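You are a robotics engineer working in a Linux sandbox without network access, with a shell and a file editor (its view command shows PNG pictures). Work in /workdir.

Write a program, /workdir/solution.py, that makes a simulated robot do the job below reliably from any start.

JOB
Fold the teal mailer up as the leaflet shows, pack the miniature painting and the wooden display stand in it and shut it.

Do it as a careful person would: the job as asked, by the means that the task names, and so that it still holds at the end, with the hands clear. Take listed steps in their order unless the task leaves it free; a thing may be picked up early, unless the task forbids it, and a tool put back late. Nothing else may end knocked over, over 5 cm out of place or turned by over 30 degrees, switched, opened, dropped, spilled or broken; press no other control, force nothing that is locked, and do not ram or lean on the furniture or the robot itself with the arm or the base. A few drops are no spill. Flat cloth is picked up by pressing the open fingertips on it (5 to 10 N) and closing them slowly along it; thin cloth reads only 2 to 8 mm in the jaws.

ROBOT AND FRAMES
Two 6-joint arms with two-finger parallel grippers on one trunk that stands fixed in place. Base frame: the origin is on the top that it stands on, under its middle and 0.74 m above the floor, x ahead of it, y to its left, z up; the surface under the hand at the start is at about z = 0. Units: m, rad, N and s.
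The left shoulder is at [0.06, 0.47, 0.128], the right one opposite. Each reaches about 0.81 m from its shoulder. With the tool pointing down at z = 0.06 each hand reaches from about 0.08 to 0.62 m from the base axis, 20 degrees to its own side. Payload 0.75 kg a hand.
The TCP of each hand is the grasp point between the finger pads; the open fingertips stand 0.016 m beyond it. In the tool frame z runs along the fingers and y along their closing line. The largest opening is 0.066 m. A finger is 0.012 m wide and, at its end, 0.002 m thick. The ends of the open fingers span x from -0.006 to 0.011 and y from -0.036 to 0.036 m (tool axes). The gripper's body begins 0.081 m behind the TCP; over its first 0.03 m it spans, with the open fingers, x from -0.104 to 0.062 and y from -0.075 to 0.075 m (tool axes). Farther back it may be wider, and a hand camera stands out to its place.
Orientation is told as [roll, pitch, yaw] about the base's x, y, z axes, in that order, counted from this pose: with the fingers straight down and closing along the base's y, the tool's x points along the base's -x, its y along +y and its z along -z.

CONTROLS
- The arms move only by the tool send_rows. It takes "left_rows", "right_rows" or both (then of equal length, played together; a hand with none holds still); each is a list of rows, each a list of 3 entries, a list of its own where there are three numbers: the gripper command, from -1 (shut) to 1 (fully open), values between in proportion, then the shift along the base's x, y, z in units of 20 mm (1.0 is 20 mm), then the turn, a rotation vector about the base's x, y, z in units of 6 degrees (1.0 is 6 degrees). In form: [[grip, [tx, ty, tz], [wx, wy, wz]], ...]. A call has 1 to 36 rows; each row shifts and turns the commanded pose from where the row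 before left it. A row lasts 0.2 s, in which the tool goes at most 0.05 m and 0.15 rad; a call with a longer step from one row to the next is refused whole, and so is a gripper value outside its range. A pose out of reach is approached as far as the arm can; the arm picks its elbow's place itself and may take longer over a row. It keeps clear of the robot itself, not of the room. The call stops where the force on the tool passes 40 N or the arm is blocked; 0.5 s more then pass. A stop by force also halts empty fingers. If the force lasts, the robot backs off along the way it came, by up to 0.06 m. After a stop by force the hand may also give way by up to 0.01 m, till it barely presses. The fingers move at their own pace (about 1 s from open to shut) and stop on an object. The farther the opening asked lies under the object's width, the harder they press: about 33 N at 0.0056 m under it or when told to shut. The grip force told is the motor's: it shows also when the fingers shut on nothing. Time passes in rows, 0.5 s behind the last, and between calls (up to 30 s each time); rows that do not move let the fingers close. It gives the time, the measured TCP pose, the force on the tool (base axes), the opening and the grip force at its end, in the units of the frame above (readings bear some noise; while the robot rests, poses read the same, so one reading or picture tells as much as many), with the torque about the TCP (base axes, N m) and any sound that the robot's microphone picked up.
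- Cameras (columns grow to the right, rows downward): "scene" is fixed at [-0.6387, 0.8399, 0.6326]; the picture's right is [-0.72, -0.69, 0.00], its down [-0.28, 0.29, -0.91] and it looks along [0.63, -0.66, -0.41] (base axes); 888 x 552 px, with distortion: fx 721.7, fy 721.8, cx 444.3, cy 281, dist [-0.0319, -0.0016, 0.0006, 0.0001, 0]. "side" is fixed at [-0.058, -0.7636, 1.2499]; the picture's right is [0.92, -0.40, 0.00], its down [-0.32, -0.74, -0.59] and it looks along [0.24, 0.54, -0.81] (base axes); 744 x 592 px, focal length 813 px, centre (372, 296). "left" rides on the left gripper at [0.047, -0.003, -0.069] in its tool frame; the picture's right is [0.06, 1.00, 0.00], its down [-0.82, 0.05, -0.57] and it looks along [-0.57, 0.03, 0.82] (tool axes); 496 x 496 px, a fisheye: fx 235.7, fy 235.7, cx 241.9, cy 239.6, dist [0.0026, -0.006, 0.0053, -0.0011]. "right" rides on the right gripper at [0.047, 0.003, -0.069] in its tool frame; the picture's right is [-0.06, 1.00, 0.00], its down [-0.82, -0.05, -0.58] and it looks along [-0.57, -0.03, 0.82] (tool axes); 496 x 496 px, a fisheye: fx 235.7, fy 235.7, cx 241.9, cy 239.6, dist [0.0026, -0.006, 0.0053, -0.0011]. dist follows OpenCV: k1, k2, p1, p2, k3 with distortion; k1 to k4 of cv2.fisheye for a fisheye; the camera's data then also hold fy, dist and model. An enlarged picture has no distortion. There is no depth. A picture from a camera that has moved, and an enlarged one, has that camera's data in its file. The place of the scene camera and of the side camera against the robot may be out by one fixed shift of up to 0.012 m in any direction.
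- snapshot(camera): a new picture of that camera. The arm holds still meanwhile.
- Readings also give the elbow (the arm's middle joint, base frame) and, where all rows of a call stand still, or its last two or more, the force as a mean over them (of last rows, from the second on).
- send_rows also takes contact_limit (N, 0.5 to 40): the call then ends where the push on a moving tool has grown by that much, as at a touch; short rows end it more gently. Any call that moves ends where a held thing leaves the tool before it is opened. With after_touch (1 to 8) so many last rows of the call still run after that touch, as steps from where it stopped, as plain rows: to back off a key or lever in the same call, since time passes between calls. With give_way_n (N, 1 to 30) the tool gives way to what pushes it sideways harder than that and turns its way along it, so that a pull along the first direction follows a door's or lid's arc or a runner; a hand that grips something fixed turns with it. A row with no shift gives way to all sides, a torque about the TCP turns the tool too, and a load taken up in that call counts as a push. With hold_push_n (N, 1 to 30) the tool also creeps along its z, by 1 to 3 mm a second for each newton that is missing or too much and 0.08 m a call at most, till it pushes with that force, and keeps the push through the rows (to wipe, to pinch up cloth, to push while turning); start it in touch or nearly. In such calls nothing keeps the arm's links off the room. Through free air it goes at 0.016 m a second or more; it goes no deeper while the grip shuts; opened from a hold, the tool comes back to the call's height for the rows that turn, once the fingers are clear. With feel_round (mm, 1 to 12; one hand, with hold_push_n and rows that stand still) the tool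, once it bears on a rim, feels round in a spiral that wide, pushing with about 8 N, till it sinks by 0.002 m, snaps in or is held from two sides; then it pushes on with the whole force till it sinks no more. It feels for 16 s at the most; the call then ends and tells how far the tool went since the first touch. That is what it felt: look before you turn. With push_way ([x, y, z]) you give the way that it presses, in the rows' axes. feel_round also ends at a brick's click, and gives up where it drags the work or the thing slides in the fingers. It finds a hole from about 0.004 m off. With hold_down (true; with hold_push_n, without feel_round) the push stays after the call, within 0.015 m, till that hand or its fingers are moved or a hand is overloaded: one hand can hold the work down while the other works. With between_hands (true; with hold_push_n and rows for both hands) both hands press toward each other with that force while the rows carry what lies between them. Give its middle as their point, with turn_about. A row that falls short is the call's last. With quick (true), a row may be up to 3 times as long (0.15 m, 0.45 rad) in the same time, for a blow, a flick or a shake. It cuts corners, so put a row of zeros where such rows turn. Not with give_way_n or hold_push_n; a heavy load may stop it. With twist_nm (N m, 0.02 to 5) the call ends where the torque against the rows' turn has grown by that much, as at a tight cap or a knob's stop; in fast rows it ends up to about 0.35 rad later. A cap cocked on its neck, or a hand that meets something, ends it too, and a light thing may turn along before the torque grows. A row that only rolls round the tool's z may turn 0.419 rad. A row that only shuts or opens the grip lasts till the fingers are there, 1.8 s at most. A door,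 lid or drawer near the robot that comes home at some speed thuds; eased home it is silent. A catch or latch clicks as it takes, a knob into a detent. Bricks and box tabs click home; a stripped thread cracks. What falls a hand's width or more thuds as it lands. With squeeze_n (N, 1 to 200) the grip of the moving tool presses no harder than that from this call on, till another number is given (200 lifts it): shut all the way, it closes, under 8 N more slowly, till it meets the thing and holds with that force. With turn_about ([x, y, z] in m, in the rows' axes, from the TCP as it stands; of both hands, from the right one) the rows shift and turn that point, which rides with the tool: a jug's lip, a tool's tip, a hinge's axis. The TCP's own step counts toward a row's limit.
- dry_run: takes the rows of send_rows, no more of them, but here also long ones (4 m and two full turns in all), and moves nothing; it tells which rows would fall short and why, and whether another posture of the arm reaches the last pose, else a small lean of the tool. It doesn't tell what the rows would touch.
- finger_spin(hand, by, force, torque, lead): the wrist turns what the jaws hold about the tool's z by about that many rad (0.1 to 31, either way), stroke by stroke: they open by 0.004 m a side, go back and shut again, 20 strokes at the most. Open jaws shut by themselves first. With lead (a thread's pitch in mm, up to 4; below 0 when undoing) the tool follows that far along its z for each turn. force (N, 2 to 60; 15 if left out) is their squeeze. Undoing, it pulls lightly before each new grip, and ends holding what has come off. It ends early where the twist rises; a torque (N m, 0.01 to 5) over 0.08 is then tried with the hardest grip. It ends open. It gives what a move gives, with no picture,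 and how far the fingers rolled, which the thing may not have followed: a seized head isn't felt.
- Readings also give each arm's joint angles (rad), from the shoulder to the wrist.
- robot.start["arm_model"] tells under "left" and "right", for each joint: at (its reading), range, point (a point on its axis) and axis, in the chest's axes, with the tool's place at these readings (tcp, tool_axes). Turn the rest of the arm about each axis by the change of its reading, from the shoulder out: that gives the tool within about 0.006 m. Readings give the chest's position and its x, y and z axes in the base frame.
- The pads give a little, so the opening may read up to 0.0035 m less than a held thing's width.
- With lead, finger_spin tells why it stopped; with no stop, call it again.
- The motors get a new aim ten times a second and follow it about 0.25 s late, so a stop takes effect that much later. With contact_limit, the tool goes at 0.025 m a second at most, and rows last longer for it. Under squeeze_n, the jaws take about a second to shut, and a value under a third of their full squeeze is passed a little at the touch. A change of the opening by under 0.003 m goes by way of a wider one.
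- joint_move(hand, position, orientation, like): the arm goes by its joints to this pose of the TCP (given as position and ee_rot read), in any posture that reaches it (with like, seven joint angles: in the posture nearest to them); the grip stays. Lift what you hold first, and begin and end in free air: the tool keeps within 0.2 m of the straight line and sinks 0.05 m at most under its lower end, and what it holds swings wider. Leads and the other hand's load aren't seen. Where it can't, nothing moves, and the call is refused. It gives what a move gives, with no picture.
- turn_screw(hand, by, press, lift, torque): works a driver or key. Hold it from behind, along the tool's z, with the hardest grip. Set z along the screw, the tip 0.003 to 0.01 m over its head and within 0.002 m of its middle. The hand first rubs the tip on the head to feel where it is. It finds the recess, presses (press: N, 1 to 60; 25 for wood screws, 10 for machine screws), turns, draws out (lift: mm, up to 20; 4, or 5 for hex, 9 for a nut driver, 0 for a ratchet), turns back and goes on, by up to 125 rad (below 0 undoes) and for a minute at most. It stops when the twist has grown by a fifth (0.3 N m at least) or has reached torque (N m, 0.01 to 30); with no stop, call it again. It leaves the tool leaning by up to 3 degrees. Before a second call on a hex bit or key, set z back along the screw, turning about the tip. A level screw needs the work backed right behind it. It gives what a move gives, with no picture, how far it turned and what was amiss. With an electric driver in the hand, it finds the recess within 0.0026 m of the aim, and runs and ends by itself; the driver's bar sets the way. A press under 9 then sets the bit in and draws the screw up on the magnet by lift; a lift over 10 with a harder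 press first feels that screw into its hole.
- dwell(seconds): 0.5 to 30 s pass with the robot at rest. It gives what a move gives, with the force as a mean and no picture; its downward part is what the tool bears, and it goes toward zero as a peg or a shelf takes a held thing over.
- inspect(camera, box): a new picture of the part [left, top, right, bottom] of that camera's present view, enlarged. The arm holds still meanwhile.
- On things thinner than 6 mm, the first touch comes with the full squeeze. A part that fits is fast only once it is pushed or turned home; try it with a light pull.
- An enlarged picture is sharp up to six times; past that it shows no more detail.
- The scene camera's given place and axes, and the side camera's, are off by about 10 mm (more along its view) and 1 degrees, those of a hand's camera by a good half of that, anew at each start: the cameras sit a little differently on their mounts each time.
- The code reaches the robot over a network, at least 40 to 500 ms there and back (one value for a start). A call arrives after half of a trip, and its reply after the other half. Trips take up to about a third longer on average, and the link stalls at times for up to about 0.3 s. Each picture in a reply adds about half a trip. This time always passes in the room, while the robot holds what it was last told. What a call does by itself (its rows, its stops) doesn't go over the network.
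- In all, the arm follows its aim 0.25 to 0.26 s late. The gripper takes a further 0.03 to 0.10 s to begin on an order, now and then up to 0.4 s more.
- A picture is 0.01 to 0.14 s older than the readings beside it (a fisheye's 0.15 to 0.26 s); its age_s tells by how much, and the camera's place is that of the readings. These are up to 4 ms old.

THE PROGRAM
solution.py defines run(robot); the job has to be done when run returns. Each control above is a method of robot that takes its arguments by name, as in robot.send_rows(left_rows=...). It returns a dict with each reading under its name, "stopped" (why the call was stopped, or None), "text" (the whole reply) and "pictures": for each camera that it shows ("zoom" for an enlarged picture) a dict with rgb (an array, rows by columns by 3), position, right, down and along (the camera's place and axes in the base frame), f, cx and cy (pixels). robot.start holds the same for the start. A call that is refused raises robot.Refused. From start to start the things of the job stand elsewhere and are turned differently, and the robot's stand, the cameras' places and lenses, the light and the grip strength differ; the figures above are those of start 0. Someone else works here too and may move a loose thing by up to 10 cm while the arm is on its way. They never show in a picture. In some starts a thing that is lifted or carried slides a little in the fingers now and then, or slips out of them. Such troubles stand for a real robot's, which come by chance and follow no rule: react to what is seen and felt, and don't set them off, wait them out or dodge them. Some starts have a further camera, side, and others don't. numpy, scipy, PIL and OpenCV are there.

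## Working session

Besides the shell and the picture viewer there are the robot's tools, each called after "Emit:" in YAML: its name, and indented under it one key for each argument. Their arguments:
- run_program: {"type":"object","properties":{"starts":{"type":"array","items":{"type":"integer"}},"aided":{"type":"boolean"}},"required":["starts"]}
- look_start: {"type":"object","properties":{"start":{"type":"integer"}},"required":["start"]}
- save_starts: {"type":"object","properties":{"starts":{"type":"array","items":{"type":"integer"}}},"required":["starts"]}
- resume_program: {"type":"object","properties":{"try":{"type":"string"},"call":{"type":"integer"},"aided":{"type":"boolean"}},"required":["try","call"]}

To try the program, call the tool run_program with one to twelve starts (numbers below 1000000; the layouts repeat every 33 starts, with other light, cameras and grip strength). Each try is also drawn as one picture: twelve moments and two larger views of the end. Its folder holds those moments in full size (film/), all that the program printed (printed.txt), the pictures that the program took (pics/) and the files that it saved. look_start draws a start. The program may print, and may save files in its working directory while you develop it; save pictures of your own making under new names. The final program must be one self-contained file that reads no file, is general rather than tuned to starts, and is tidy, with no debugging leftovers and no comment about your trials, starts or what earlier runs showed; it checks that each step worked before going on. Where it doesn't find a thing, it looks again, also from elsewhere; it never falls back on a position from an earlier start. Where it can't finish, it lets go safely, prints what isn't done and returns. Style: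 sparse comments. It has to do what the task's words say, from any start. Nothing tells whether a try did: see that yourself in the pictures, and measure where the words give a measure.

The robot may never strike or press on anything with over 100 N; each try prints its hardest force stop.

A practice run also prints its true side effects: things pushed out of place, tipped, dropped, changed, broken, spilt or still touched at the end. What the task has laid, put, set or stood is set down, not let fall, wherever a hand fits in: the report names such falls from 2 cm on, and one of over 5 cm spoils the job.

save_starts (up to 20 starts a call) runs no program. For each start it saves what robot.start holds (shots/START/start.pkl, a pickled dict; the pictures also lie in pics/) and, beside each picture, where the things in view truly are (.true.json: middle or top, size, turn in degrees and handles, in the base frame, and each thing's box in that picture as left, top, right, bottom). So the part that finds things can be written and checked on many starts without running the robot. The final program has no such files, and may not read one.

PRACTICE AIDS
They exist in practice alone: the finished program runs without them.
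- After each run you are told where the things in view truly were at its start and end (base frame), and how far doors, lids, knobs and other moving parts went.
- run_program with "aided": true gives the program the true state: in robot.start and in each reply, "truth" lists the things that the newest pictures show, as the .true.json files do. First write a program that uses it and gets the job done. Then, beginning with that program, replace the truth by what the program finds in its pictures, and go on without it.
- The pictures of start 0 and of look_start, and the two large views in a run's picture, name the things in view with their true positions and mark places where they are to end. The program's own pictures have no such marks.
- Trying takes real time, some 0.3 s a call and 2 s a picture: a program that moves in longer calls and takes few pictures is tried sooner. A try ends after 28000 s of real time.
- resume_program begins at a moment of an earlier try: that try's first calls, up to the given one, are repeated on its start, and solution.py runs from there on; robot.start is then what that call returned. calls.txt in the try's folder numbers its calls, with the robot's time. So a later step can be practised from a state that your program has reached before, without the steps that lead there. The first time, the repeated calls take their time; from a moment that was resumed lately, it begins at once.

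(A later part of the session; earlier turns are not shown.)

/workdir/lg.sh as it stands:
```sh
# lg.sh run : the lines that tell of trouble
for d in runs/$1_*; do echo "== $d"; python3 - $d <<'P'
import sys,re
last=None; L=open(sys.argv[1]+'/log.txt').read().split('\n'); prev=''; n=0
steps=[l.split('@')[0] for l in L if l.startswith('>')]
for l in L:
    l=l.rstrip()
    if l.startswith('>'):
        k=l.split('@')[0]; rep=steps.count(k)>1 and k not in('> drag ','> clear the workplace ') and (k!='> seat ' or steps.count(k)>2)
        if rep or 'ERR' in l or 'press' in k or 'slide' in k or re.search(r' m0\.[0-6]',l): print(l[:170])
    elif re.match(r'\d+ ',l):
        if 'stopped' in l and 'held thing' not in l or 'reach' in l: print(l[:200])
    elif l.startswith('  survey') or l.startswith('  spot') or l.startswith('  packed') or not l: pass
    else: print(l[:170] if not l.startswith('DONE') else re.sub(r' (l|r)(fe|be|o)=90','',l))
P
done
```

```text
truly, at the end (base frame, m): teal mailer middle [0.247, 0.012, 0.002], turned -93.0 degrees; miniature painting middle [0.25, 0.047, 0.011], turned 177.0 degrees; teal mailer inside top [0.251, 0.012, 0.003], turned -93.0 degrees; wooden display stand middle [0.244, -0.022, 0.011], turned -3.0 degrees; teal mailer left wall top middle [0.252, 0.117, 0.064], turned to 93.9 degrees (shut 90.0, open 0.0); teal mailer right wall top middle [0.241, -0.093, 0.064], turned to 94.0 degrees (shut 90.0, open 0.0); teal mailer left front ear middle [0.214, 0.119, 0.033], turned to 89.6 degrees (shut 90.0, open 0.0); teal mailer right front ear middle [0.203, -0.091, 0.033], turned to 89.6 degrees (shut 90.0, open 0.0); teal mailer right outer wall middle [0.241, -0.097, 0.033], turned to 89.6 degrees (shut 90.0, open 0.0); teal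 mailer left lid wing middle [0.251, 0.109, 0.039], turned to 89.0 degrees (shut 90.0, open 0.0); teal mailer left outer wall middle [0.253, 0.12, 0.033], turned to 89.6 degrees (shut 90.0, open 0.0); teal mailer right lid wing middle [0.241, -0.085, 0.039], turned to 89.0 degrees (shut 90.0, open 0.0); teal mailer left inner wall middle [0.252, 0.113, 0.033], turned to 85.5 degrees (shut 90.0, open 0.0); teal mailer right inner wall middle [0.241, -0.089, 0.033], turned to 85.4 degrees (shut 90.0, open 0.0); teal mailer right back ear middle [0.277, -0.095, 0.031], turned to 89.6 degrees (shut 90.0, open 0.0); teal mailer left back ear middle [0.288, 0.115, 0.031], turned to 89.6 degrees (shut 90.0, open 0.0)
truly, parts that move: teal mailer left lid wing turns from 90 (shut) to 0 (open) degrees: 0 at the start, 0 to 156 on the way, 89 at the end; teal mailer lid turns from 90 (shut) to 0 (open) degrees: -0 at the start, -2.8 to 90.8 on the way, 90.8 at the end; teal mailer back wall turns from 90 (shut) to 0 (open) degrees: -0 at the start, -0.1 to 133.2 on the way, 91.2 at the end; teal mailer left back ear turns from 90 (shut) to 0 (open) degrees: 0 at the start, 0 to 138.3 on the way, 89.6 at the end; teal mailer tuck flap turns from 90 (shut) to 0 (open) degrees: -0 at the start, -0.2 to 120.6 on the way, 88.7 at the end; teal mailer right lid wing turns from 90 (shut) to 0 (open) degrees: 0 at the start, 0 to 154.3 on the way, 89 at the end; teal mailer right back ear turns from 90 (shut) to 0 (open) degrees: 0 at the start, 0 to 138.8 on the way, 89.6 at the end; teal mailer right outer wall turns from 90 (shut) to 0 (open) degrees: 0 at the start, -1.3 to 90.4 on the way, 89.6 at the end

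start 144: the program ran to its end; ended at 1047 s after 497 calls; force stops 0; side effects: none; picture: runs/081_start144/film.png
truly, at the start (base frame, m): teal mailer middle [0.163, 0.093, 0.002], turned -91.0 degrees; miniature painting middle [0.314, 0.383, 0.008], turned 176.0 degrees; teal mailer inside top [0.167, 0.093, 0.003], turned -91.0 degrees; wooden display stand middle [0.236, -0.267, 0.008], turned -158.0 degrees; teal mailer right back ear middle [0.257, -0.044, 0.002], turned to 0.0 degrees (shut 90.0, open 0.0); teal mailer right lid wing middle [0.357, -0.031, 0.002], turned to 0.0 degrees (shut 90.0, open 0.0); teal mailer back wall middle [0.262, 0.091, 0.002], turned to -0.0 degrees (shut 90.0, open 0.0); teal mailer lid middle [0.358, 0.089, 0.002], turned to -0.0 degrees (shut 90.0, open 0.0); teal mailer right outer wall middle [0.161, -0.047, 0.002], turned to 0.0 degrees (shut 90.0, open 0.0); teal mailer right wall top middle [0.16, -0.082, 0.002], turned to 0.0 degrees (shut 90.0, open 0.0); teal mailer right inner wall middle [0.159, -0.116, 0.002], turned to 0.0 degrees (shut 90.0, open 0.0); teal mailer tuck flap middle [0.451, 0.087, 0.002], turned to -0.0 degrees (shut 90.0, open 0.0); teal mailer left lid wing middle [0.362, 0.21, 0.002], turned to 0.0 degrees (shut 90.0, open 0.0); teal mailer left back ear middle [0.263, 0.226, 0.002], turned to 0.0 degrees (shut 90.0, open 0.0); teal mailer right front ear middle [0.064, -0.04, 0.002], turned to -0.0 degrees (shut 90.0, open 0.0); teal mailer left inner wall middle [0.167, 0.302, 0.002], turned to 0.0 degrees (shut 90.0, open 0.0)
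truly, at the end (base frame, m): teal mailer middle [0.229, 0.055, 0.002], turned -92.0 degrees; miniature painting middle [0.23, 0.09, 0.011], turned -2.0 degrees; teal mailer inside top [0.233, 0.054, 0.003], turned -92.0 degrees; wooden display stand middle [0.229, 0.019, 0.011], turned 178.0 degrees; teal mailer left wall top middle [0.233, 0.16, 0.064], turned to 93.8 degrees (shut 90.0, open 0.0); teal mailer left front ear middle [0.195, 0.161, 0.033], turned to 89.6 degrees (shut 90.0, open 0.0); teal mailer left lid wing middle [0.233, 0.152, 0.039], turned to 89.2 degrees (shut 90.0, open 0.0); teal mailer left outer wall middle [0.233, 0.163, 0.033], turned to 89.6 degrees (shut 90.0, open 0.0); teal mailer left inner wall middle [0.233, 0.156, 0.033], turned to 85.5 degrees (shut 90.0, open 0.0); teal mailer left back ear middle [0.269, 0.159, 0.032], turned to 89.6 degrees (shut 90.0, open 0.0); teal mailer right wall top middle [0.226, -0.051, 0.064], turned to 93.6 degrees (shut 90.0, open 0.0); teal mailer lid middle [0.231, 0.055, 0.062], turned to 91.7 degrees (shut 90.0, open 0.0); teal mailer right front ear middle [0.188, -0.049, 0.033], turned to 89.6 degrees (shut 90.0, open 0.0); orange colour block middle [0.338, -0.24, 0.008], turned -7.0 degrees; teal mailer right outer wall middle [0.226, -0.054, 0.033], turned to 89.6 degrees (shut 90.0, open 0.0); teal mailer front wall middle [0.162, 0.057, 0.033], turned to 87.5 degrees (shut 90.0, open 0.0)
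truly, parts that move: teal mailer right back ear turns from 90 (shut) to 0 (open) degrees: 0 at the start, -0.1 to 142.8 on the way, 89.6 at the end; teal mailer right lid wing turns from 90 (shut) to 0 (open) degrees: 0 at the start, 0 to 158.8 on the way, 89 at the end; teal mailer back wall turns from 90 (shut) to 0 (open) degrees: -0 at the start, -0.1 to 90.9 on the way, 90.3 at the end; teal mailer lid turns from 90 (shut) to 0 (open) degrees: -0 at the start, -3.6 to 91.7 on the way, 91.7 at the end; teal mailer right outer wall turns from 90 (shut) to 0 (open) degrees: 0 at the start, -0.2 to 90.4 on the way, 89.6 at the end; teal mailer right wall top turns from 90 (shut) to 0 (open) degrees: 0 at the start, 0 to 99.6 on the way, 93.6 at the end; teal mailer right inner wall turns from 90 (shut) to 0 (open) degrees: 0 at the start, 0 to 109.8 on the way, 85.5 at the end; teal mailer tuck flap turns from 90 (shut) to 0 (open) degrees: -0 at the start, -0 to 119.5 on the way, 87.7 at the end

start 146: the program ran to its end; ended at 1027 s after 497 calls; force stops 0; side effects: none; picture: runs/081_start146/film.png
truly, at the start (base frame, m): teal mailer middle [0.19, 0.061, 0.002], turned -86.0 degrees; miniature painting middle [0.286, 0.371, 0.008], turned -23.0 degrees; teal mailer inside top [0.194, 0.061, 0.003], turned -86.0 degrees; wooden display stand middle [0.279, -0.361, 0.008], turned -39.0 degrees; teal mailer right lid wing middle [0.395, -0.044, 0.002], turned to 0.0 degrees (shut 90.0, open 0.0); teal mailer right back ear middle [0.297, -0.066, 0.002], turned to 0.0 degrees (shut 90.0, open 0.0); teal mailer back wall middle [0.288, 0.069, 0.002], turned to -0.0 degrees (shut 90.0, open 0.0); teal mailer lid middle [0.384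, 0.076, 0.002], turned to -0.0 degrees (shut 90.0, open 0.0); teal mailer right outer wall middle [0.201, -0.079, 0.002], turned to 0.0 degrees (shut 90.0, open 0.0); teal mailer left lid wing middle [0.376, 0.196, 0.002], turned to 0.0 degrees (shut 90.0, open 0.0); teal mailer right wall top middle [0.204, -0.113, 0.002], turned to 0.0 degrees (shut 90.0, open 0.0); teal mailer left back ear middle [0.276, 0.203, 0.002], turned to 0.0 degrees (shut 90.0, open 0.0); teal mailer right inner wall middle [0.206, -0.147, 0.002], turned to 0.0 degrees (shut 90.0, open 0.0); orange colour block middle [0.338, -0.24, 0.008], turned -7.0 degrees; teal mailer tuck flap middle [0.477, 0.083, 0.002], turned to -0.0 degrees (shut 90.0, open 0.0); teal mailer left outer wall middle [0.179, 0.201, 0.002], turned to 0.0 degrees (shut 90.0, open 0.0)
truly, at the end (base frame, m): teal mailer middle [0.266, 0.021, 0.002], turned -95.0 degrees; miniature painting middle [0.25, 0.058, 0.011], turned 179.0 degrees; teal mailer inside top [0.27, 0.02, 0.003], turned -95.0 degrees; wooden display stand middle [0.262, -0.014, 0.011], turned 175.0 degrees; teal mailer left wall top middle [0.276, 0.126, 0.064], turned to 94.1 degrees (shut 90.0, open 0.0); teal mailer right wall top middle [0.256, -0.084, 0.064], turned to 92.9 degrees (shut 90.0, open 0.0); teal mailer left front ear middle [0.238, 0.129, 0.033], turned to 89.6 degrees (shut 90.0, open 0.0); teal mailer right front ear middle [0.218, -0.08, 0.033], turned to 89.6 degrees (shut 90.0, open 0.0); teal mailer left lid wing middle [0.276, 0.118, 0.039], turned to 89.0 degrees (shut 90.0, open 0.0); teal mailer left outer wall middle [0.276, 0.129, 0.033], turned to 89.6 degrees (shut 90.0, open 0.0); teal mailer left inner wall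 middle [0.275, 0.122, 0.033], turned to 85.2 degrees (shut 90.0, open 0.0); teal mailer right outer wall middle [0.256, -0.087, 0.033], turned to 89.6 degrees (shut 90.0, open 0.0); teal mailer right lid wing middle [0.258, -0.076, 0.039], turned to 89.0 degrees (shut 90.0, open 0.0); teal mailer right inner wall middle [0.256, -0.08, 0.033], turned to 86.5 degrees (shut 90.0, open 0.0); orange colour block middle [0.338, -0.24, 0.008], turned -7.0 degrees; teal mailer right back ear middle [0.293, -0.087, 0.032], turned to 89.6 degrees (shut 90.0, open 0.0)
truly, parts that move: teal mailer right lid wing turns from 90 (shut) to 0 (open) degrees: 0 at the start, 0 to 157.9 on the way, 89 at the end; teal mailer right back ear turns from 90 (shut) to 0 (open) degrees: 0 at the start, -0.1 to 140.7 on the way, 89.6 at the end; teal mailer back wall turns from 90 (shut) to 0 (open) degrees: -0 at the start, -0.1 to 129.6 on the way, 89.3 at the end; teal mailer lid turns from 90 (shut) to 0 (open) degrees: -0 at the start, -0.6 to 92.7 on the way, 92.6 at the end; teal mailer right outer wall turns from 90 (shut) to 0 (open) degrees: 0 at the start, 0 to 90.4 on the way, 89.6 at the end; teal mailer left lid wing turns from 90 (shut) to 0 (open) degrees: 0 at the start, 0 to 154.7 on the way, 89 at the end; teal mailer right wall top turns from 90 (shut) to 0 (open) degrees: 0 at the start, 0 to 99.3 on the way, 92.9 at the end; teal mailer left back ear turns from 90 (shut) to 0 (open) degrees: 0 at the start, 0 to 139.1 on the way, 89.6 at the end

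start 148: the program ran to its end; ended at 1062 s after 504 calls; force stops 0; side effects: none; picture: runs/081_start148/film.png
truly, at the start (base frame, m): teal mailer middle [0.205, -0.046, 0.002], turned -61.0 degrees; miniature painting middle [0.366, 0.301, 0.008], turned -95.0 degrees; teal mailer inside top [0.208, -0.044, 0.003], turned -61.0 degrees; wooden display stand middle [0.193, -0.289, 0.008], turned 165.0 degrees; teal mailer lid middle [0.375, 0.048, 0.002], turned to -0.0 degrees (shut 90.0, open 0.0); teal mailer right inner wall middle [0.306, -0.229, 0.002], turned to 0.0 degrees (shut 90.0, open 0.0); teal mailer right wall top middle [0.29, -0.199, 0.002], turned to 0.0 degrees (shut 90.0, open 0.0); teal mailer back wall middle [0.291, 0.001, 0.002], turned to -0.0 degrees (shut 90.0, open 0.0); teal mailer right back ear middle [0.355, -0.117, 0.002], turned to 0.0 degrees (shut 90.0, open 0.0); teal mailer left lid wing middle [0.318, 0.154, 0.002], turned to 0.0 degrees (shut 90.0, open 0.0); teal mailer right outer wall middle [0.273, -0.169, 0.002], turned to 0.0 degrees (shut 90.0, open 0.0); teal mailer tuck flap middle [0.456, 0.093, 0.002], turned to -0.0 degrees (shut 90.0, open 0.0); teal mailer left back ear middle [0.224, 0.119, 0.002], turned to 0.0 degrees (shut 90.0, open 0.0); orange colour block middle [0.338, -0.34, 0.008], turned -7.0 degrees; teal mailer right lid wing middle [0.435, -0.057, 0.002], turned to 0.0 degrees (shut 90.0, open 0.0); teal mailer right front ear middle [0.186, -0.211, 0.002], turned to -0.0 degrees (shut 90.0, open 0.0)
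truly, at the end (base frame, m): teal mailer middle [0.244, 0.016, 0.002], turned -89.0 degrees; miniature painting middle [0.243, 0.051, 0.011], turned 3.0 degrees; teal mailer inside top [0.248, 0.016, 0.003], turned -89.0 degrees; wooden display stand middle [0.242, -0.019, 0.011], turned 1.0 degrees; teal mailer left wall top middle [0.241, 0.121, 0.064], turned to 94.2 degrees (shut 90.0, open 0.0); teal mailer right wall top middle [0.246, -0.089, 0.064], turned to 92.8 degrees (shut 90.0, open 0.0); teal mailer left front ear middle [0.203, 0.12, 0.033], turned to 89.6 degrees (shut 90.0, open 0.0); teal mailer right front ear middle [0.208, -0.09, 0.033], turned to 89.6 degrees (shut 90.0, open 0.0); teal mailer left outer wall middle [0.241, 0.124, 0.033], turned to 89.6 degrees (shut 90.0, open 0.0); teal mailer left lid wing middle [0.244, 0.113, 0.039], turned to 89.1 degrees (shut 90.0, open 0.0); teal mailer left inner wall middle [0.241, 0.117, 0.033], turned to 85.1 degrees (shut 90.0, open 0.0); teal mailer right outer wall middle [0.247, -0.093, 0.033], turned to 89.6 degrees (shut 90.0, open 0.0); teal mailer right inner wall middle [0.246, -0.085, 0.033], turned to 86.6 degrees (shut 90.0, open 0.0); teal mailer left back ear middle [0.279, 0.122, 0.033], turned to 89.6 degrees (shut 90.0, open 0.0); orange colour block middle [0.338, -0.34, 0.008], turned -7.0 degrees; teal mailer lid middle [0.247, 0.016, 0.062], turned to 93.5 degrees (shut 90.0, open 0.0)
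truly, parts that move: teal mailer lid turns from 90 (shut) to 0 (open) degrees: -0 at the start, -2.1 to 93.5 on the way, 93.5 at the end; teal mailer right inner wall turns from 90 (shut) to 0 (open) degrees: 0 at the start, 0 to 110.1 on the way, 86.6 at the end; teal mailer right wall top turns from 90 (shut) to 0 (open) degrees: 0 at the start, 0 to 98.2 on the way, 92.8 at the end; teal mailer back wall turns from 90 (shut) to 0 (open) degrees: -0 at the start, -0 to 133.9 on the way, 88.3 at the end; teal mailer right back ear turns from 90 (shut) to 0 (open) degrees: 0 at the start, -0.1 to 141.8 on the way, 89.6 at the end; teal mailer left lid wing turns from 90 (shut) to 0 (open) degrees: 0 at the start, 0 to 158.1 on the way, 89.1 at the end; teal mailer right outer wall turns from 90 (shut) to 0 (open) degrees: 0 at the start, 0 to 90.4 on the way, 89.6 at the end; teal mailer tuck flap turns from 90 (shut) to 0 (open) degrees: -0 at the start, -0 to 111.9 on the way, 85.8 at the end

start 149: the program ran to its end; ended at 1111 s after 478 calls; force stops 0; side effects: none; picture: runs/081_start149/film.png
truly, at the start (base frame, m): teal mailer middle [0.182, 0.095, 0.002], turned -63.0 degrees; miniature painting middle [0.249, 0.407, 0.008], turned -82.0 degrees; teal mailer inside top [0.185, 0.097, 0.003], turned -63.0 degrees; wooden display stand middle [0.095, -0.293, 0.008], turned -87.0 degrees; teal mailer right outer wall middle [0.245, -0.03, 0.002], turned to 0.0 degrees (shut 90.0, open 0.0); teal mailer right back ear middle [0.329, 0.019, 0.002], turned to 0.0 degrees (shut 90.0, open 0.0); teal mailer right wall top middle [0.261, -0.061, 0.002], turned to 0.0 degrees (shut 90.0, open 0.0); teal mailer right inner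 wall middle [0.276, -0.091, 0.002], turned to 0.0 degrees (shut 90.0, open 0.0); teal mailer right front ear middle [0.156, -0.069, 0.002], turned to -0.0 degrees (shut 90.0, open 0.0); teal mailer right lid wing middle [0.411, 0.076, 0.002], turned to 0.0 degrees (shut 90.0, open 0.0); teal mailer back wall middle [0.269, 0.14, 0.002], turned to -0.0 degrees (shut 90.0, open 0.0); teal mailer left lid wing middle [0.302, 0.291, 0.002], turned to 0.0 degrees (shut 90.0, open 0.0); teal mailer front wall middle [0.095, 0.051, 0.002], turned to 0.0 degrees (shut 90.0, open 0.0); teal mailer lid middle [0.355, 0.183, 0.002], turned to -0.0 degrees (shut 90.0, open 0.0); orange colour block middle [0.338, -0.24, 0.008], turned -7.0 degrees; teal mailer left back ear middle [0.207, 0.259, 0.002], turned to 0.0 degrees (shut 90.0, open 0.0)
truly, at the end (base frame, m): teal mailer middle [0.246, 0.048, 0.002], turned -86.0 degrees; miniature painting middle [0.242, 0.083, 0.011], turned 5.0 degrees; teal mailer inside top [0.25, 0.048, 0.003], turned -86.0 degrees; wooden display stand middle [0.249, 0.01, 0.011], turned 5.0 degrees; teal mailer left wall top middle [0.238, 0.152, 0.064], turned to 93.9 degrees (shut 90.0, open 0.0); teal mailer left front ear middle [0.199, 0.149, 0.033], turned to 89.6 degrees (shut 90.0, open 0.0); teal mailer left lid wing middle [0.239, 0.145, 0.039], turned to 89.1 degrees (shut 90.0, open 0.0); teal mailer left outer wall middle [0.237, 0.156, 0.033], turned to 89.6 degrees (shut 90.0, open 0.0); teal mailer left inner wall middle [0.238, 0.149, 0.033], turned to 85.5 degrees (shut 90.0, open 0.0); teal mailer left back ear middle [0.274, 0.155, 0.032], turned to 89.6 degrees (shut 90.0, open 0.0); teal mailer right wall top middle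 [0.254, -0.057, 0.064], turned to 94.2 degrees (shut 90.0, open 0.0); teal mailer lid middle [0.248, 0.048, 0.062], turned to 92.4 degrees (shut 90.0, open 0.0); teal mailer right front ear middle [0.215, -0.06, 0.033], turned to 89.6 degrees (shut 90.0, open 0.0); orange colour block middle [0.338, -0.24, 0.008], turned -7.0 degrees; teal mailer right outer wall middle [0.254, -0.061, 0.033], turned to 89.6 degrees (shut 90.0, open 0.0); teal mailer right lid wing middle [0.254, -0.049, 0.039], turned to 89.0 degrees (shut 90.0, open 0.0)
truly, parts that move: teal mailer right outer wall turns from 90 (shut) to 0 (open) degrees: 0 at the start, -1.7 to 90.4 on the way, 89.6 at the end; teal mailer right back ear turns from 90 (shut) to 0 (open) degrees: 0 at the start, -0.2 to 139.3 on the way, 89.6 at the end; teal mailer right wall top turns from 90 (shut) to 0 (open) degrees: 0 at the start, -0.1 to 99.3 on the way, 94.2 at the end; teal mailer right inner wall turns from 90 (shut) to 0 (open) degrees: 0 at the start, -0.1 to 110.5 on the way, 84.9 at the end; teal mailer right front ear turns from 90 (shut) to 0 (open) degrees: -0 at the start, -44 to 141 on the way, 89.6 at the end; teal mailer right lid wing turns from 90 (shut) to 0 (open) degrees: 0 at the start, 0 to 156.3 on the way, 89 at the end; teal mailer back wall turns from 90 (shut) to 0 (open) degrees: -0 at the start, -0.1 to 90.2 on the way, 89.5 at the end; teal mailer left lid wing turns from 90 (shut) to 0 (open) degrees: 0 at the start, 0 to 155.2 on the way, 89.1 at the end

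start 150: the program ran to its end; ended at 1065 s after 515 calls; force stops 0; side effects: none; picture: runs/081_start150/film.png
truly, at the start (base frame, m): teal mailer middle [0.197, 0.084, 0.002], turned -84.0 degrees; miniature painting middle [0.463, 0.335, 0.008], turned -74.0 degrees; teal mailer inside top [0.201, 0.085, 0.003], turned -84.0 degrees; wooden display stand middle [0.215, -0.269, 0.008], turned -29.0 degrees; teal mailer right back ear middle [0.306, -0.04, 0.002], turned to 0.0 degrees (shut 90.0, open 0.0); teal mailer right lid wing middle [0.404, -0.016, 0.002], turned to 0.0 degrees (shut 90.0, open 0.0); teal mailer right outer wall middle [0.211, -0.055, 0.002], turned to 0.0 degrees (shut 90.0, open 0.0); teal mailer right wall top middle [0.214, -0.09, 0.002], turned to 0.0 degrees (shut 90.0, open 0.0); teal mailer right inner wall middle [0.218, -0.124, 0.002], turned to 0.0 degrees (shut 90.0, open 0.0); teal mailer back wall middle [0.294, 0.094, 0.002], turned to -0.0 degrees (shut 90.0, open 0.0); teal mailer lid middle [0.39, 0.104, 0.002], turned to -0.0 degrees (shut 90.0, open 0.0); teal mailer left back ear middle [0.279, 0.228, 0.002], turned to 0.0 degrees (shut 90.0, open 0.0); orange colour block middle [0.338, -0.24, 0.008], turned -7.0 degrees; teal mailer left lid wing middle [0.38, 0.224, 0.002], turned to 0.0 degrees (shut 90.0, open 0.0); teal mailer left outer wall middle [0.183, 0.224, 0.002], turned to 0.0 degrees (shut 90.0, open 0.0); teal mailer tuck flap middle [0.482, 0.113, 0.002], turned to -0.0 degrees (shut 90.0, open 0.0)
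truly, at the end (base frame, m): teal mailer middle [0.228, 0.031, 0.002], turned -92.0 degrees; miniature painting middle [0.233, 0.067, 0.011], turned -2.0 degrees; teal mailer inside top [0.232, 0.031, 0.003], turned -92.0 degrees; wooden display stand middle [0.231, -0.004, 0.011], turned 179.0 degrees; teal mailer left wall top middle [0.232, 0.137, 0.064], turned to 93.7 degrees (shut 90.0, open 0.0); teal mailer left front ear middle [0.194, 0.138, 0.033], turned to 89.6 degrees (shut 90.0, open 0.0); teal mailer left lid wing middle [0.231, 0.129, 0.039], turned to 89.3 degrees (shut 90.0, open 0.0); teal mailer left outer wall middle [0.232, 0.14, 0.033], turned to 89.6 degrees (shut 90.0, open 0.0); teal mailer right wall top middle [0.224, -0.074, 0.064], turned to 93.7 degrees (shut 90.0, open 0.0); teal mailer left inner wall middle [0.232, 0.133, 0.033], turned to 85.7 degrees (shut 90.0, open 0.0); teal mailer left back ear middle [0.268, 0.135, 0.031], turned to 89.6 degrees (shut 90.0, open 0.0); teal mailer right front ear middle [0.186, -0.072, 0.033], turned to 89.6 degrees (shut 90.0, open 0.0); teal mailer right outer wall middle [0.224, -0.077, 0.033], turned to 89.6 degrees (shut 90.0, open 0.0); teal mailer right lid wing middle [0.224, -0.066, 0.039], turned to 89.0 degrees (shut 90.0, open 0.0); teal mailer right inner wall middle [0.224, -0.07, 0.033], turned to 85.7 degrees (shut 90.0, open 0.0); teal mailer right back ear middle [0.26, -0.075, 0.031], turned to 89.6 degrees (shut 90.0, open 0.0)
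truly, parts that move: teal mailer right back ear turns from 90 (shut) to 0 (open) degrees: 0 at the start, 0 to 137.9 on the way, 89.6 at the end; teal mailer right lid wing turns from 90 (shut) to 0 (open) degrees: 0 at the start, 0 to 155.8 on the way, 89 at the end; teal mailer right outer wall turns from 90 (shut) to 0 (open) degrees: 0 at the start, 0 to 90.4 on the way, 89.6 at the end; teal mailer right wall top turns from 90 (shut) to 0 (open) degrees: 0 at the start, 0 to 99.6 on the way, 93.7 at the end; teal mailer right inner wall turns from 90 (shut) to 0 (open) degrees: 0 at the start, 0 to 108.9 on the way, 85.7 at the end; teal mailer back wall turns from 90 (shut) to 0 (open) degrees: -0 at the start, -0.1 to 91.2 on the way, 91.2 at the end; teal mailer lid turns from 90 (shut) to 0 (open) degrees: -0 at the start, -1.3 to 90.8 on the way, 90.8 at the end; teal mailer left back ear turns from 90 (shut) to 0 (open) degrees: 0 at the start, 0 to 138.4 on the way, 89.6 at the end

start 154: the program ran to its end; ended at 1143 s after 459 calls; force stops 0; side effects: none; picture: runs/081_start154/film.png
truly, at the start (base frame, m): teal mailer middle [0.147, -0.036, 0.002], turned -95.0 degrees; miniature painting middle [0.334, 0.332, 0.008], turned -100.0 degrees; teal mailer inside top [0.151, -0.037, 0.003], turned -95.0 degrees; wooden display stand middle [0.272, -0.412, 0.008], turned 119.0 degrees; teal mailer left lid wing middle [0.352, 0.067, 0.002], turned to 0.0 degrees (shut 90.0, open 0.0); orange colour block middle [0.338, -0.29, 0.008], turned -7.0 degrees; teal mailer right lid wing middle [0.332, -0.173, 0.002], turned to 0.0 degrees (shut 90.0, open 0.0); teal mailer lid middle [0.34, -0.053, 0.002], turned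 to -0.0 degrees (shut 90.0, open 0.0); teal mailer left back ear middle [0.254, 0.09, 0.002], turned to 0.0 degrees (shut 90.0, open 0.0); teal mailer tuck flap middle [0.433, -0.061, 0.002], turned to -0.0 degrees (shut 90.0, open 0.0); teal mailer back wall middle [0.244, -0.045, 0.002], turned to -0.0 degrees (shut 90.0, open 0.0); teal mailer right back ear middle [0.232, -0.179, 0.002], turned to 0.0 degrees (shut 90.0, open 0.0); leaflet middle [0.543, -0.382, 0.133], turned -92.0 degrees; teal mailer left outer wall middle [0.158, 0.103, 0.002], turned to 0.0 degrees (shut 90.0, open 0.0); teal mailer left wall top middle [0.161, 0.138, 0.002], turned to 0.0 degrees (shut 90.0, open 0.0); blue colour block middle [0.538, 0.17, 0.008], turned -177.0 degrees
truly, at the end (base frame, m): teal mailer middle [0.234, 0.004, 0.002], turned -96.0 degrees; miniature painting middle [0.239, 0.039, 0.011], turned -6.0 degrees; teal mailer inside top [0.238, 0.004, 0.003], turned -96.0 degrees; wooden display stand middle [0.232, -0.031, 0.011], turned -6.0 degrees; teal mailer right wall top middle [0.224, -0.101, 0.064], turned to 92.1 degrees (shut 90.0, open 0.0); teal mailer left wall top middle [0.244, 0.109, 0.064], turned to 94.2 degrees (shut 90.0, open 0.0); teal mailer right front ear middle [0.186, -0.097, 0.033], turned to 89.6 degrees (shut 90.0, open 0.0); teal mailer right outer wall middle [0.223, -0.104, 0.033], turned to 89.6 degrees (shut 90.0, open 0.0); teal mailer right lid wing middle [0.224, -0.093, 0.039], turned to 89.0 degrees (shut 90.0, open 0.0); teal mailer right inner wall middle [0.224, -0.097, 0.033], turned to 87.3 degrees (shut 90.0, open 0.0); teal mailer left front ear middle [0.206, 0.112, 0.033], turned to 89.6 degrees (shut 90.0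, open 0.0); teal mailer right back ear middle [0.26, -0.104, 0.031], turned to 89.6 degrees (shut 90.0, open 0.0); teal mailer left lid wing middle [0.243, 0.101, 0.039], turned to 89.5 degrees (shut 90.0, open 0.0); teal mailer left outer wall middle [0.245, 0.112, 0.033], turned to 89.6 degrees (shut 90.0, open 0.0); teal mailer left inner wall middle [0.244, 0.105, 0.033], turned to 85.2 degrees (shut 90.0, open 0.0); teal mailer left back ear middle [0.28, 0.105, 0.031], turned to 89.6 degrees (shut 90.0, open 0.0)
truly, parts that move: teal mailer left lid wing turns from 90 (shut) to 0 (open) degrees: 0 at the start, 0 to 157.8 on the way, 89.5 at the end; teal mailer right lid wing turns from 90 (shut) to 0 (open) degrees: 0 at the start, 0 to 155 on the way, 89 at the end; teal mailer lid turns from 90 (shut) to 0 (open) degrees: -0 at the start, -2.7 to 90.8 on the way, 90.8 at the end; teal mailer left back ear turns from 90 (shut) to 0 (open) degrees: 0 at the start, 0 to 139.2 on the way, 89.6 at the end; teal mailer tuck flap turns from 90 (shut) to 0 (open) degrees: -0 at the start, -0 to 122.2 on the way, 88.7 at the end; teal mailer back wall turns from 90 (shut) to 0 (open) degrees: -0 at the start, -0.1 to 131.7 on the way, 91.2 at the end; teal mailer right back ear turns from 90 (shut) to 0 (open) degrees: 0 at the start, 0 to 140.8 on the way, 89.6 at the end; teal mailer left outer wall turns from 90 (shut) to 0 (open) degrees: 0 at the start, 0 to 90.4 on the way, 89.6 at the end
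```

```bash
cd /workdir; bash lg.sh 081
```

```text
== runs/081_start132
cal 24 [192.  80.   2.] [ 2.7 -1.3 -0.6] sights [0.8 0.1] [1.1 0.2]
309 L[270 283 184] e[-43 1 70] F[-3 1 3] w65.9  stopped in row 12 (left hand): the force on the tool passed its limit at 40
a hand was stopped on its way
> pack the painting @316   {lt: -9, li: 9, rt: -9, ri: 8}
323 L[269 277 188] e[-47 -4 74] F[-6 0 0] w65.9  stopped in row 13 (left hand): the force on the tool passed its limit at 45
a hand was stopped on its way
> pack the painting @330   {lt: -9, li: 9, rt: -9, ri: 9}
337 L[269 286 185] e[-43 5 71] F[2 -1 6] w65.9  stopped in row 12 (left hand): the force on the tool passed its limit at 40
a hand was stopped on its way
339 L[267 286 220] e[-9 -2 -24] F[1 0 1] w65.9  stopped in row 4 (left hand): the force on the tool passed its limit at 41
> pack the painting @344   {lt: -9, li: 9, rt: -9, ri: 9}
351 L[267 281 189] e[-49 0 75] F[1 -1 5] w65.9  stopped in row 12 (left hand): the force on the tool passed its limit at 59
a hand was stopped on its way
353 L[265 280 209] e[-9 -3 -40] F[6 -2 3] w65.9  stopped in row 3 (left hand): the force on the tool passed its limit at 40
> pack the painting @358   {lt: -9, li: 9, rt: -9, ri: 9}
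365 L[266 277 188] e[-47 -4 74] F[-2 0 5] w65.9  stopped in row 13 (left hand): the force on the tool passed its limit at 56
a hand was stopped on its way
367 L[264 279 215] e[-9 -1 -33] F[0 0 2] w65.9  stopped in row 4 (left hand): the force on the tool passed its limit at 41
> pack the painting @372   {lt: -9, li: 9, rt: -9, ri: 9}
379 L[268 285 189] e[-47 4 75] F[-4 2 4] w65.9  stopped in row 12 (left hand): the force on the tool passed its limit at 40
a hand was stopped on its way
> pack the painting @386   {lt: -9, li: 9, rt: -9, ri: 9}
    Job.achieve(b, what, *a, **k); b.what = 'seat'; b.count = 0
    ~~~~~~~~~~~^^^^^^^^^^^^^^^^^^
  File "solution.py", line 1336, in achieve
    raise Stuck(f'it did not work to {what}')
<run_path>.Stuck: it did not work to pack the painting
F=87 B=86 Lid=1 lfe=90 lbe=90 lo=90 lt=90 li=89 lw=21 rfe=90 rbe=90 ro=90 rt=90 ri=90 rw=1 M=239,38,2,-2,t0
== runs/081_start135
cal 24 [172. 101.  12.] [ 2.3 -0.6 -0.8] sights [0.9 0.2] [1.4 0.1]
  aside painting [305. 370. -44.] [240.  39.   0.]
DONE 1118.5 F=87 B=90 Lid=92 T=87 lt=94 li=85 lw=89 rt=94 ri=85 rw=91 M=255,37,2,-1,t0
== runs/081_start139
cal 24 [187.  11.  19.] [1.8 1.8 0. ] sights [2.2 0.3] [1.4 0.2]
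449 R[-27 9 107] e[24 -1 33] F[-1 0 1] w66.0 B=91 Lid=60 T=87 lt=95 li=86 lw=91 rt=89 rw=88 M=245,45,2,-2,t0 stopped in row 6 (right hand): the force on the tool passed its limit at 47
a hand was stopped on its way
> tuck the lid in @458 Lid=40 T=71 lt=94 li=85 lw=89 rw=87 M=247,44,2,0,t0  {lt: -13, li: 13, rt: -8, ri: 8}
> tuck the lid in @479   {lt: -14, li: 13, rt: -8, ri: 8}
> tuck the lid in @500 Lid=91 T=89 lw=89 rw=89 M=238,36,2,0,t0  {lt: -14, li: 14, rt: -8, ri: 8}
DONE 1065.4 F=87 B=91 Lid=91 T=89 lt=95 li=84 lw=89 rt=89 ri=90 rw=89 M=238,36,2,0,t0
== runs/081_start140
cal 25 [174.  28.  30.] [-3.9  1.7  0.1] sights [0.9 0.4] [0.5 0.3]
> raise the left wall @240 F=87 lfe=63 lo=0 lt=23 li=-1 M=253,4,2,3,t0  {F: -4, lfe: 9, lo: 7, lt: -19, li: 6}
> raise the left wall @255   {lfe: 4, lo: 4, lt: -17, li: 9}
> raise the left wall @270 F=87 B=65 lt=26 ro=1 M=252,6,2,3,t0  {lt: -15, li: 12}
> raise the left wall @285 lfe=65 ro=0 M=252,7,2,3,t0  {lt: -14, li: 13}
    Job.achieve(b, what, *a, **k); b.what = 'seat'; b.count = 0
    ~~~~~~~~~~~^^^^^^^^^^^^^^^^^^
  File "solution.py", line 1336, in achieve
    raise Stuck(f'it did not work to {what}')
<run_path>.Stuck: it did not work to raise the left wall
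F=87 B=65 lfe=65 lbe=79 lt=26 li=-1 lw=20 rfe=78 rbe=79 M=252,7,2,3,t0
== runs/081_start141
cal 24 [181.   0.  17.] [ 3.6 -0.2 -0.1] sights [2.4 0.4] [1.1 0.3]
DONE 945.3 F=87 B=89 Lid=92 T=88 lt=95 li=85 lw=89 rt=94 ri=86 rw=89 M=236,13,2,-1,t0
== runs/081_start143
cal 25 [196. -67.  21.] [-0.2  0.8 -0.2] sights [1.3 0.3] [2.  0.3]
DONE 966.3 F=87 B=91 Lid=91 T=89 lt=94 li=86 lw=89 rt=94 ri=85 rw=89 M=247,12,2,-3,t0
== runs/081_start144
cal 24 [163.  93.  -1.] [-2.2  0.1  0.7] sights [2.1 0.8] [1.5 0.4]
  aside display stand [ 250. -309. -140.] [240.  44.   0.]
the painting is not where it was
> pack the painting @348   {lt: -12, li: 12, rt: -12, ri: 12}
> pack the painting @379   {lt: -12, li: 12, rt: -12, ri: 12}
DONE 1046.7 F=88 B=90 Lid=92 T=88 lt=94 li=86 lw=89 rt=94 ri=86 rw=89 M=229,55,2,-2,t0
== runs/081_start146
cal 24 [190.  61.   4.] [ 2.3 -0.6  1.3] sights [0.5 0.4] [1.5 0.6]
> roll in the right wall @289 rfe=85 rbe=85 ro=51 rt=58 ri=56 M=243,19,2,-2,t0  {lt: -13, li: 13, rfe: 4, rt: -38, ri: 41}
> roll in the right wall @312   {lt: -13, li: 13}
a hand was stopped on its way
> pack the painting @350   {lt: -13, li: 13, rt: -12, ri: 12}
> pack the painting @381   {lt: -14, li: 13, rt: -12, ri: 12}
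DONE 1027.1 F=87 B=89 Lid=93 T=87 lt=94 li=85 lw=89 rt=93 ri=86 rw=89 M=266,21,2,-5,t0
== runs/081_start148
cal 25 [205. -46.  29.] [ 8.5  0.2 -0.1] sights [2.6 0.4] [3.  0.5]
  aside display stand [ 211. -341.  177.] [240.  14.   0.]
DONE 1061.8 F=87 B=88 Lid=94 T=86 lt=94 li=85 lw=89 rt=93 ri=87 rw=89 M=244,16,2,1,t0
== runs/081_start149
6 L[56 161 59] e[16 -9 9] F[1 -1 2] w66.3 R[38 -169 54] e[-2 1 4] F[5 1 -2] w65.9 M=182,95,2,27,t0  left hand out of reach, approached as far as the arm can: row 3 (row 3: the arm would meet the robot
cal 25 [182.  95.  27.] [-0.6  2.4 -0.2] sights [0.4 0.2] [1.5 0.3]
DONE 1110.8 F=87 B=90 Lid=92 T=87 lt=94 li=86 lw=89 rt=94 ri=85 rw=89 M=246,48,2,4,t0
== runs/081_start150
cal 24 [197.  84.   6.] [ 3.2  0.6 -0.5] sights [0.6 0.1] [1.1 0.1]
  aside display stand [ 215. -310.    0.] [240.  39.   0.]
> crease the right wing @430 ri=86 rw=60 M=228,52,2,5,t0  {lt: -12, li: 12, rt: -13, ri: 13}
> crease the right wing @446 Lid=1  {lt: -12, li: 12, rt: -13, ri: 13}
> slide_box @472 M=237,41,2,-3,t0  {lt: -12, li: 12, rt: -14, ri: 13}
> tuck the lid in @493   {lt: -12, li: 12, rt: -13, ri: 13}
> tuck the lid in @514 Lid=91 T=89 ri=86 rw=89  {lt: -12, li: 12, rt: -13, ri: 12}
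DONE 1065.3 F=87 B=91 Lid=91 T=89 lt=94 li=86 lw=89 rt=94 ri=86 rw=89 M=228,31,2,-2,t0
== runs/081_start154
cal 24 [147. -36.  -5.] [ 3.7 -1.2 -0. ] sights [1.9 0.4] [0.3 0.3]
> seat @245 lt=94 li=86 M=236,7,2,-6,t0  {lt: -13, li: 12}
> seat @301 B=88 Lid=0 lt=93 lw=22 ro=90 rt=78 ri=101  {lt: -12, li: 12}
> seat @312   {lt: -12, li: 12, rt: -10, ri: 10}
DONE 1142.4 F=87 B=91 Lid=91 T=89 lt=94 li=85 lw=90 rt=92 ri=87 rw=89 M=234,4,2,-6,t0
```

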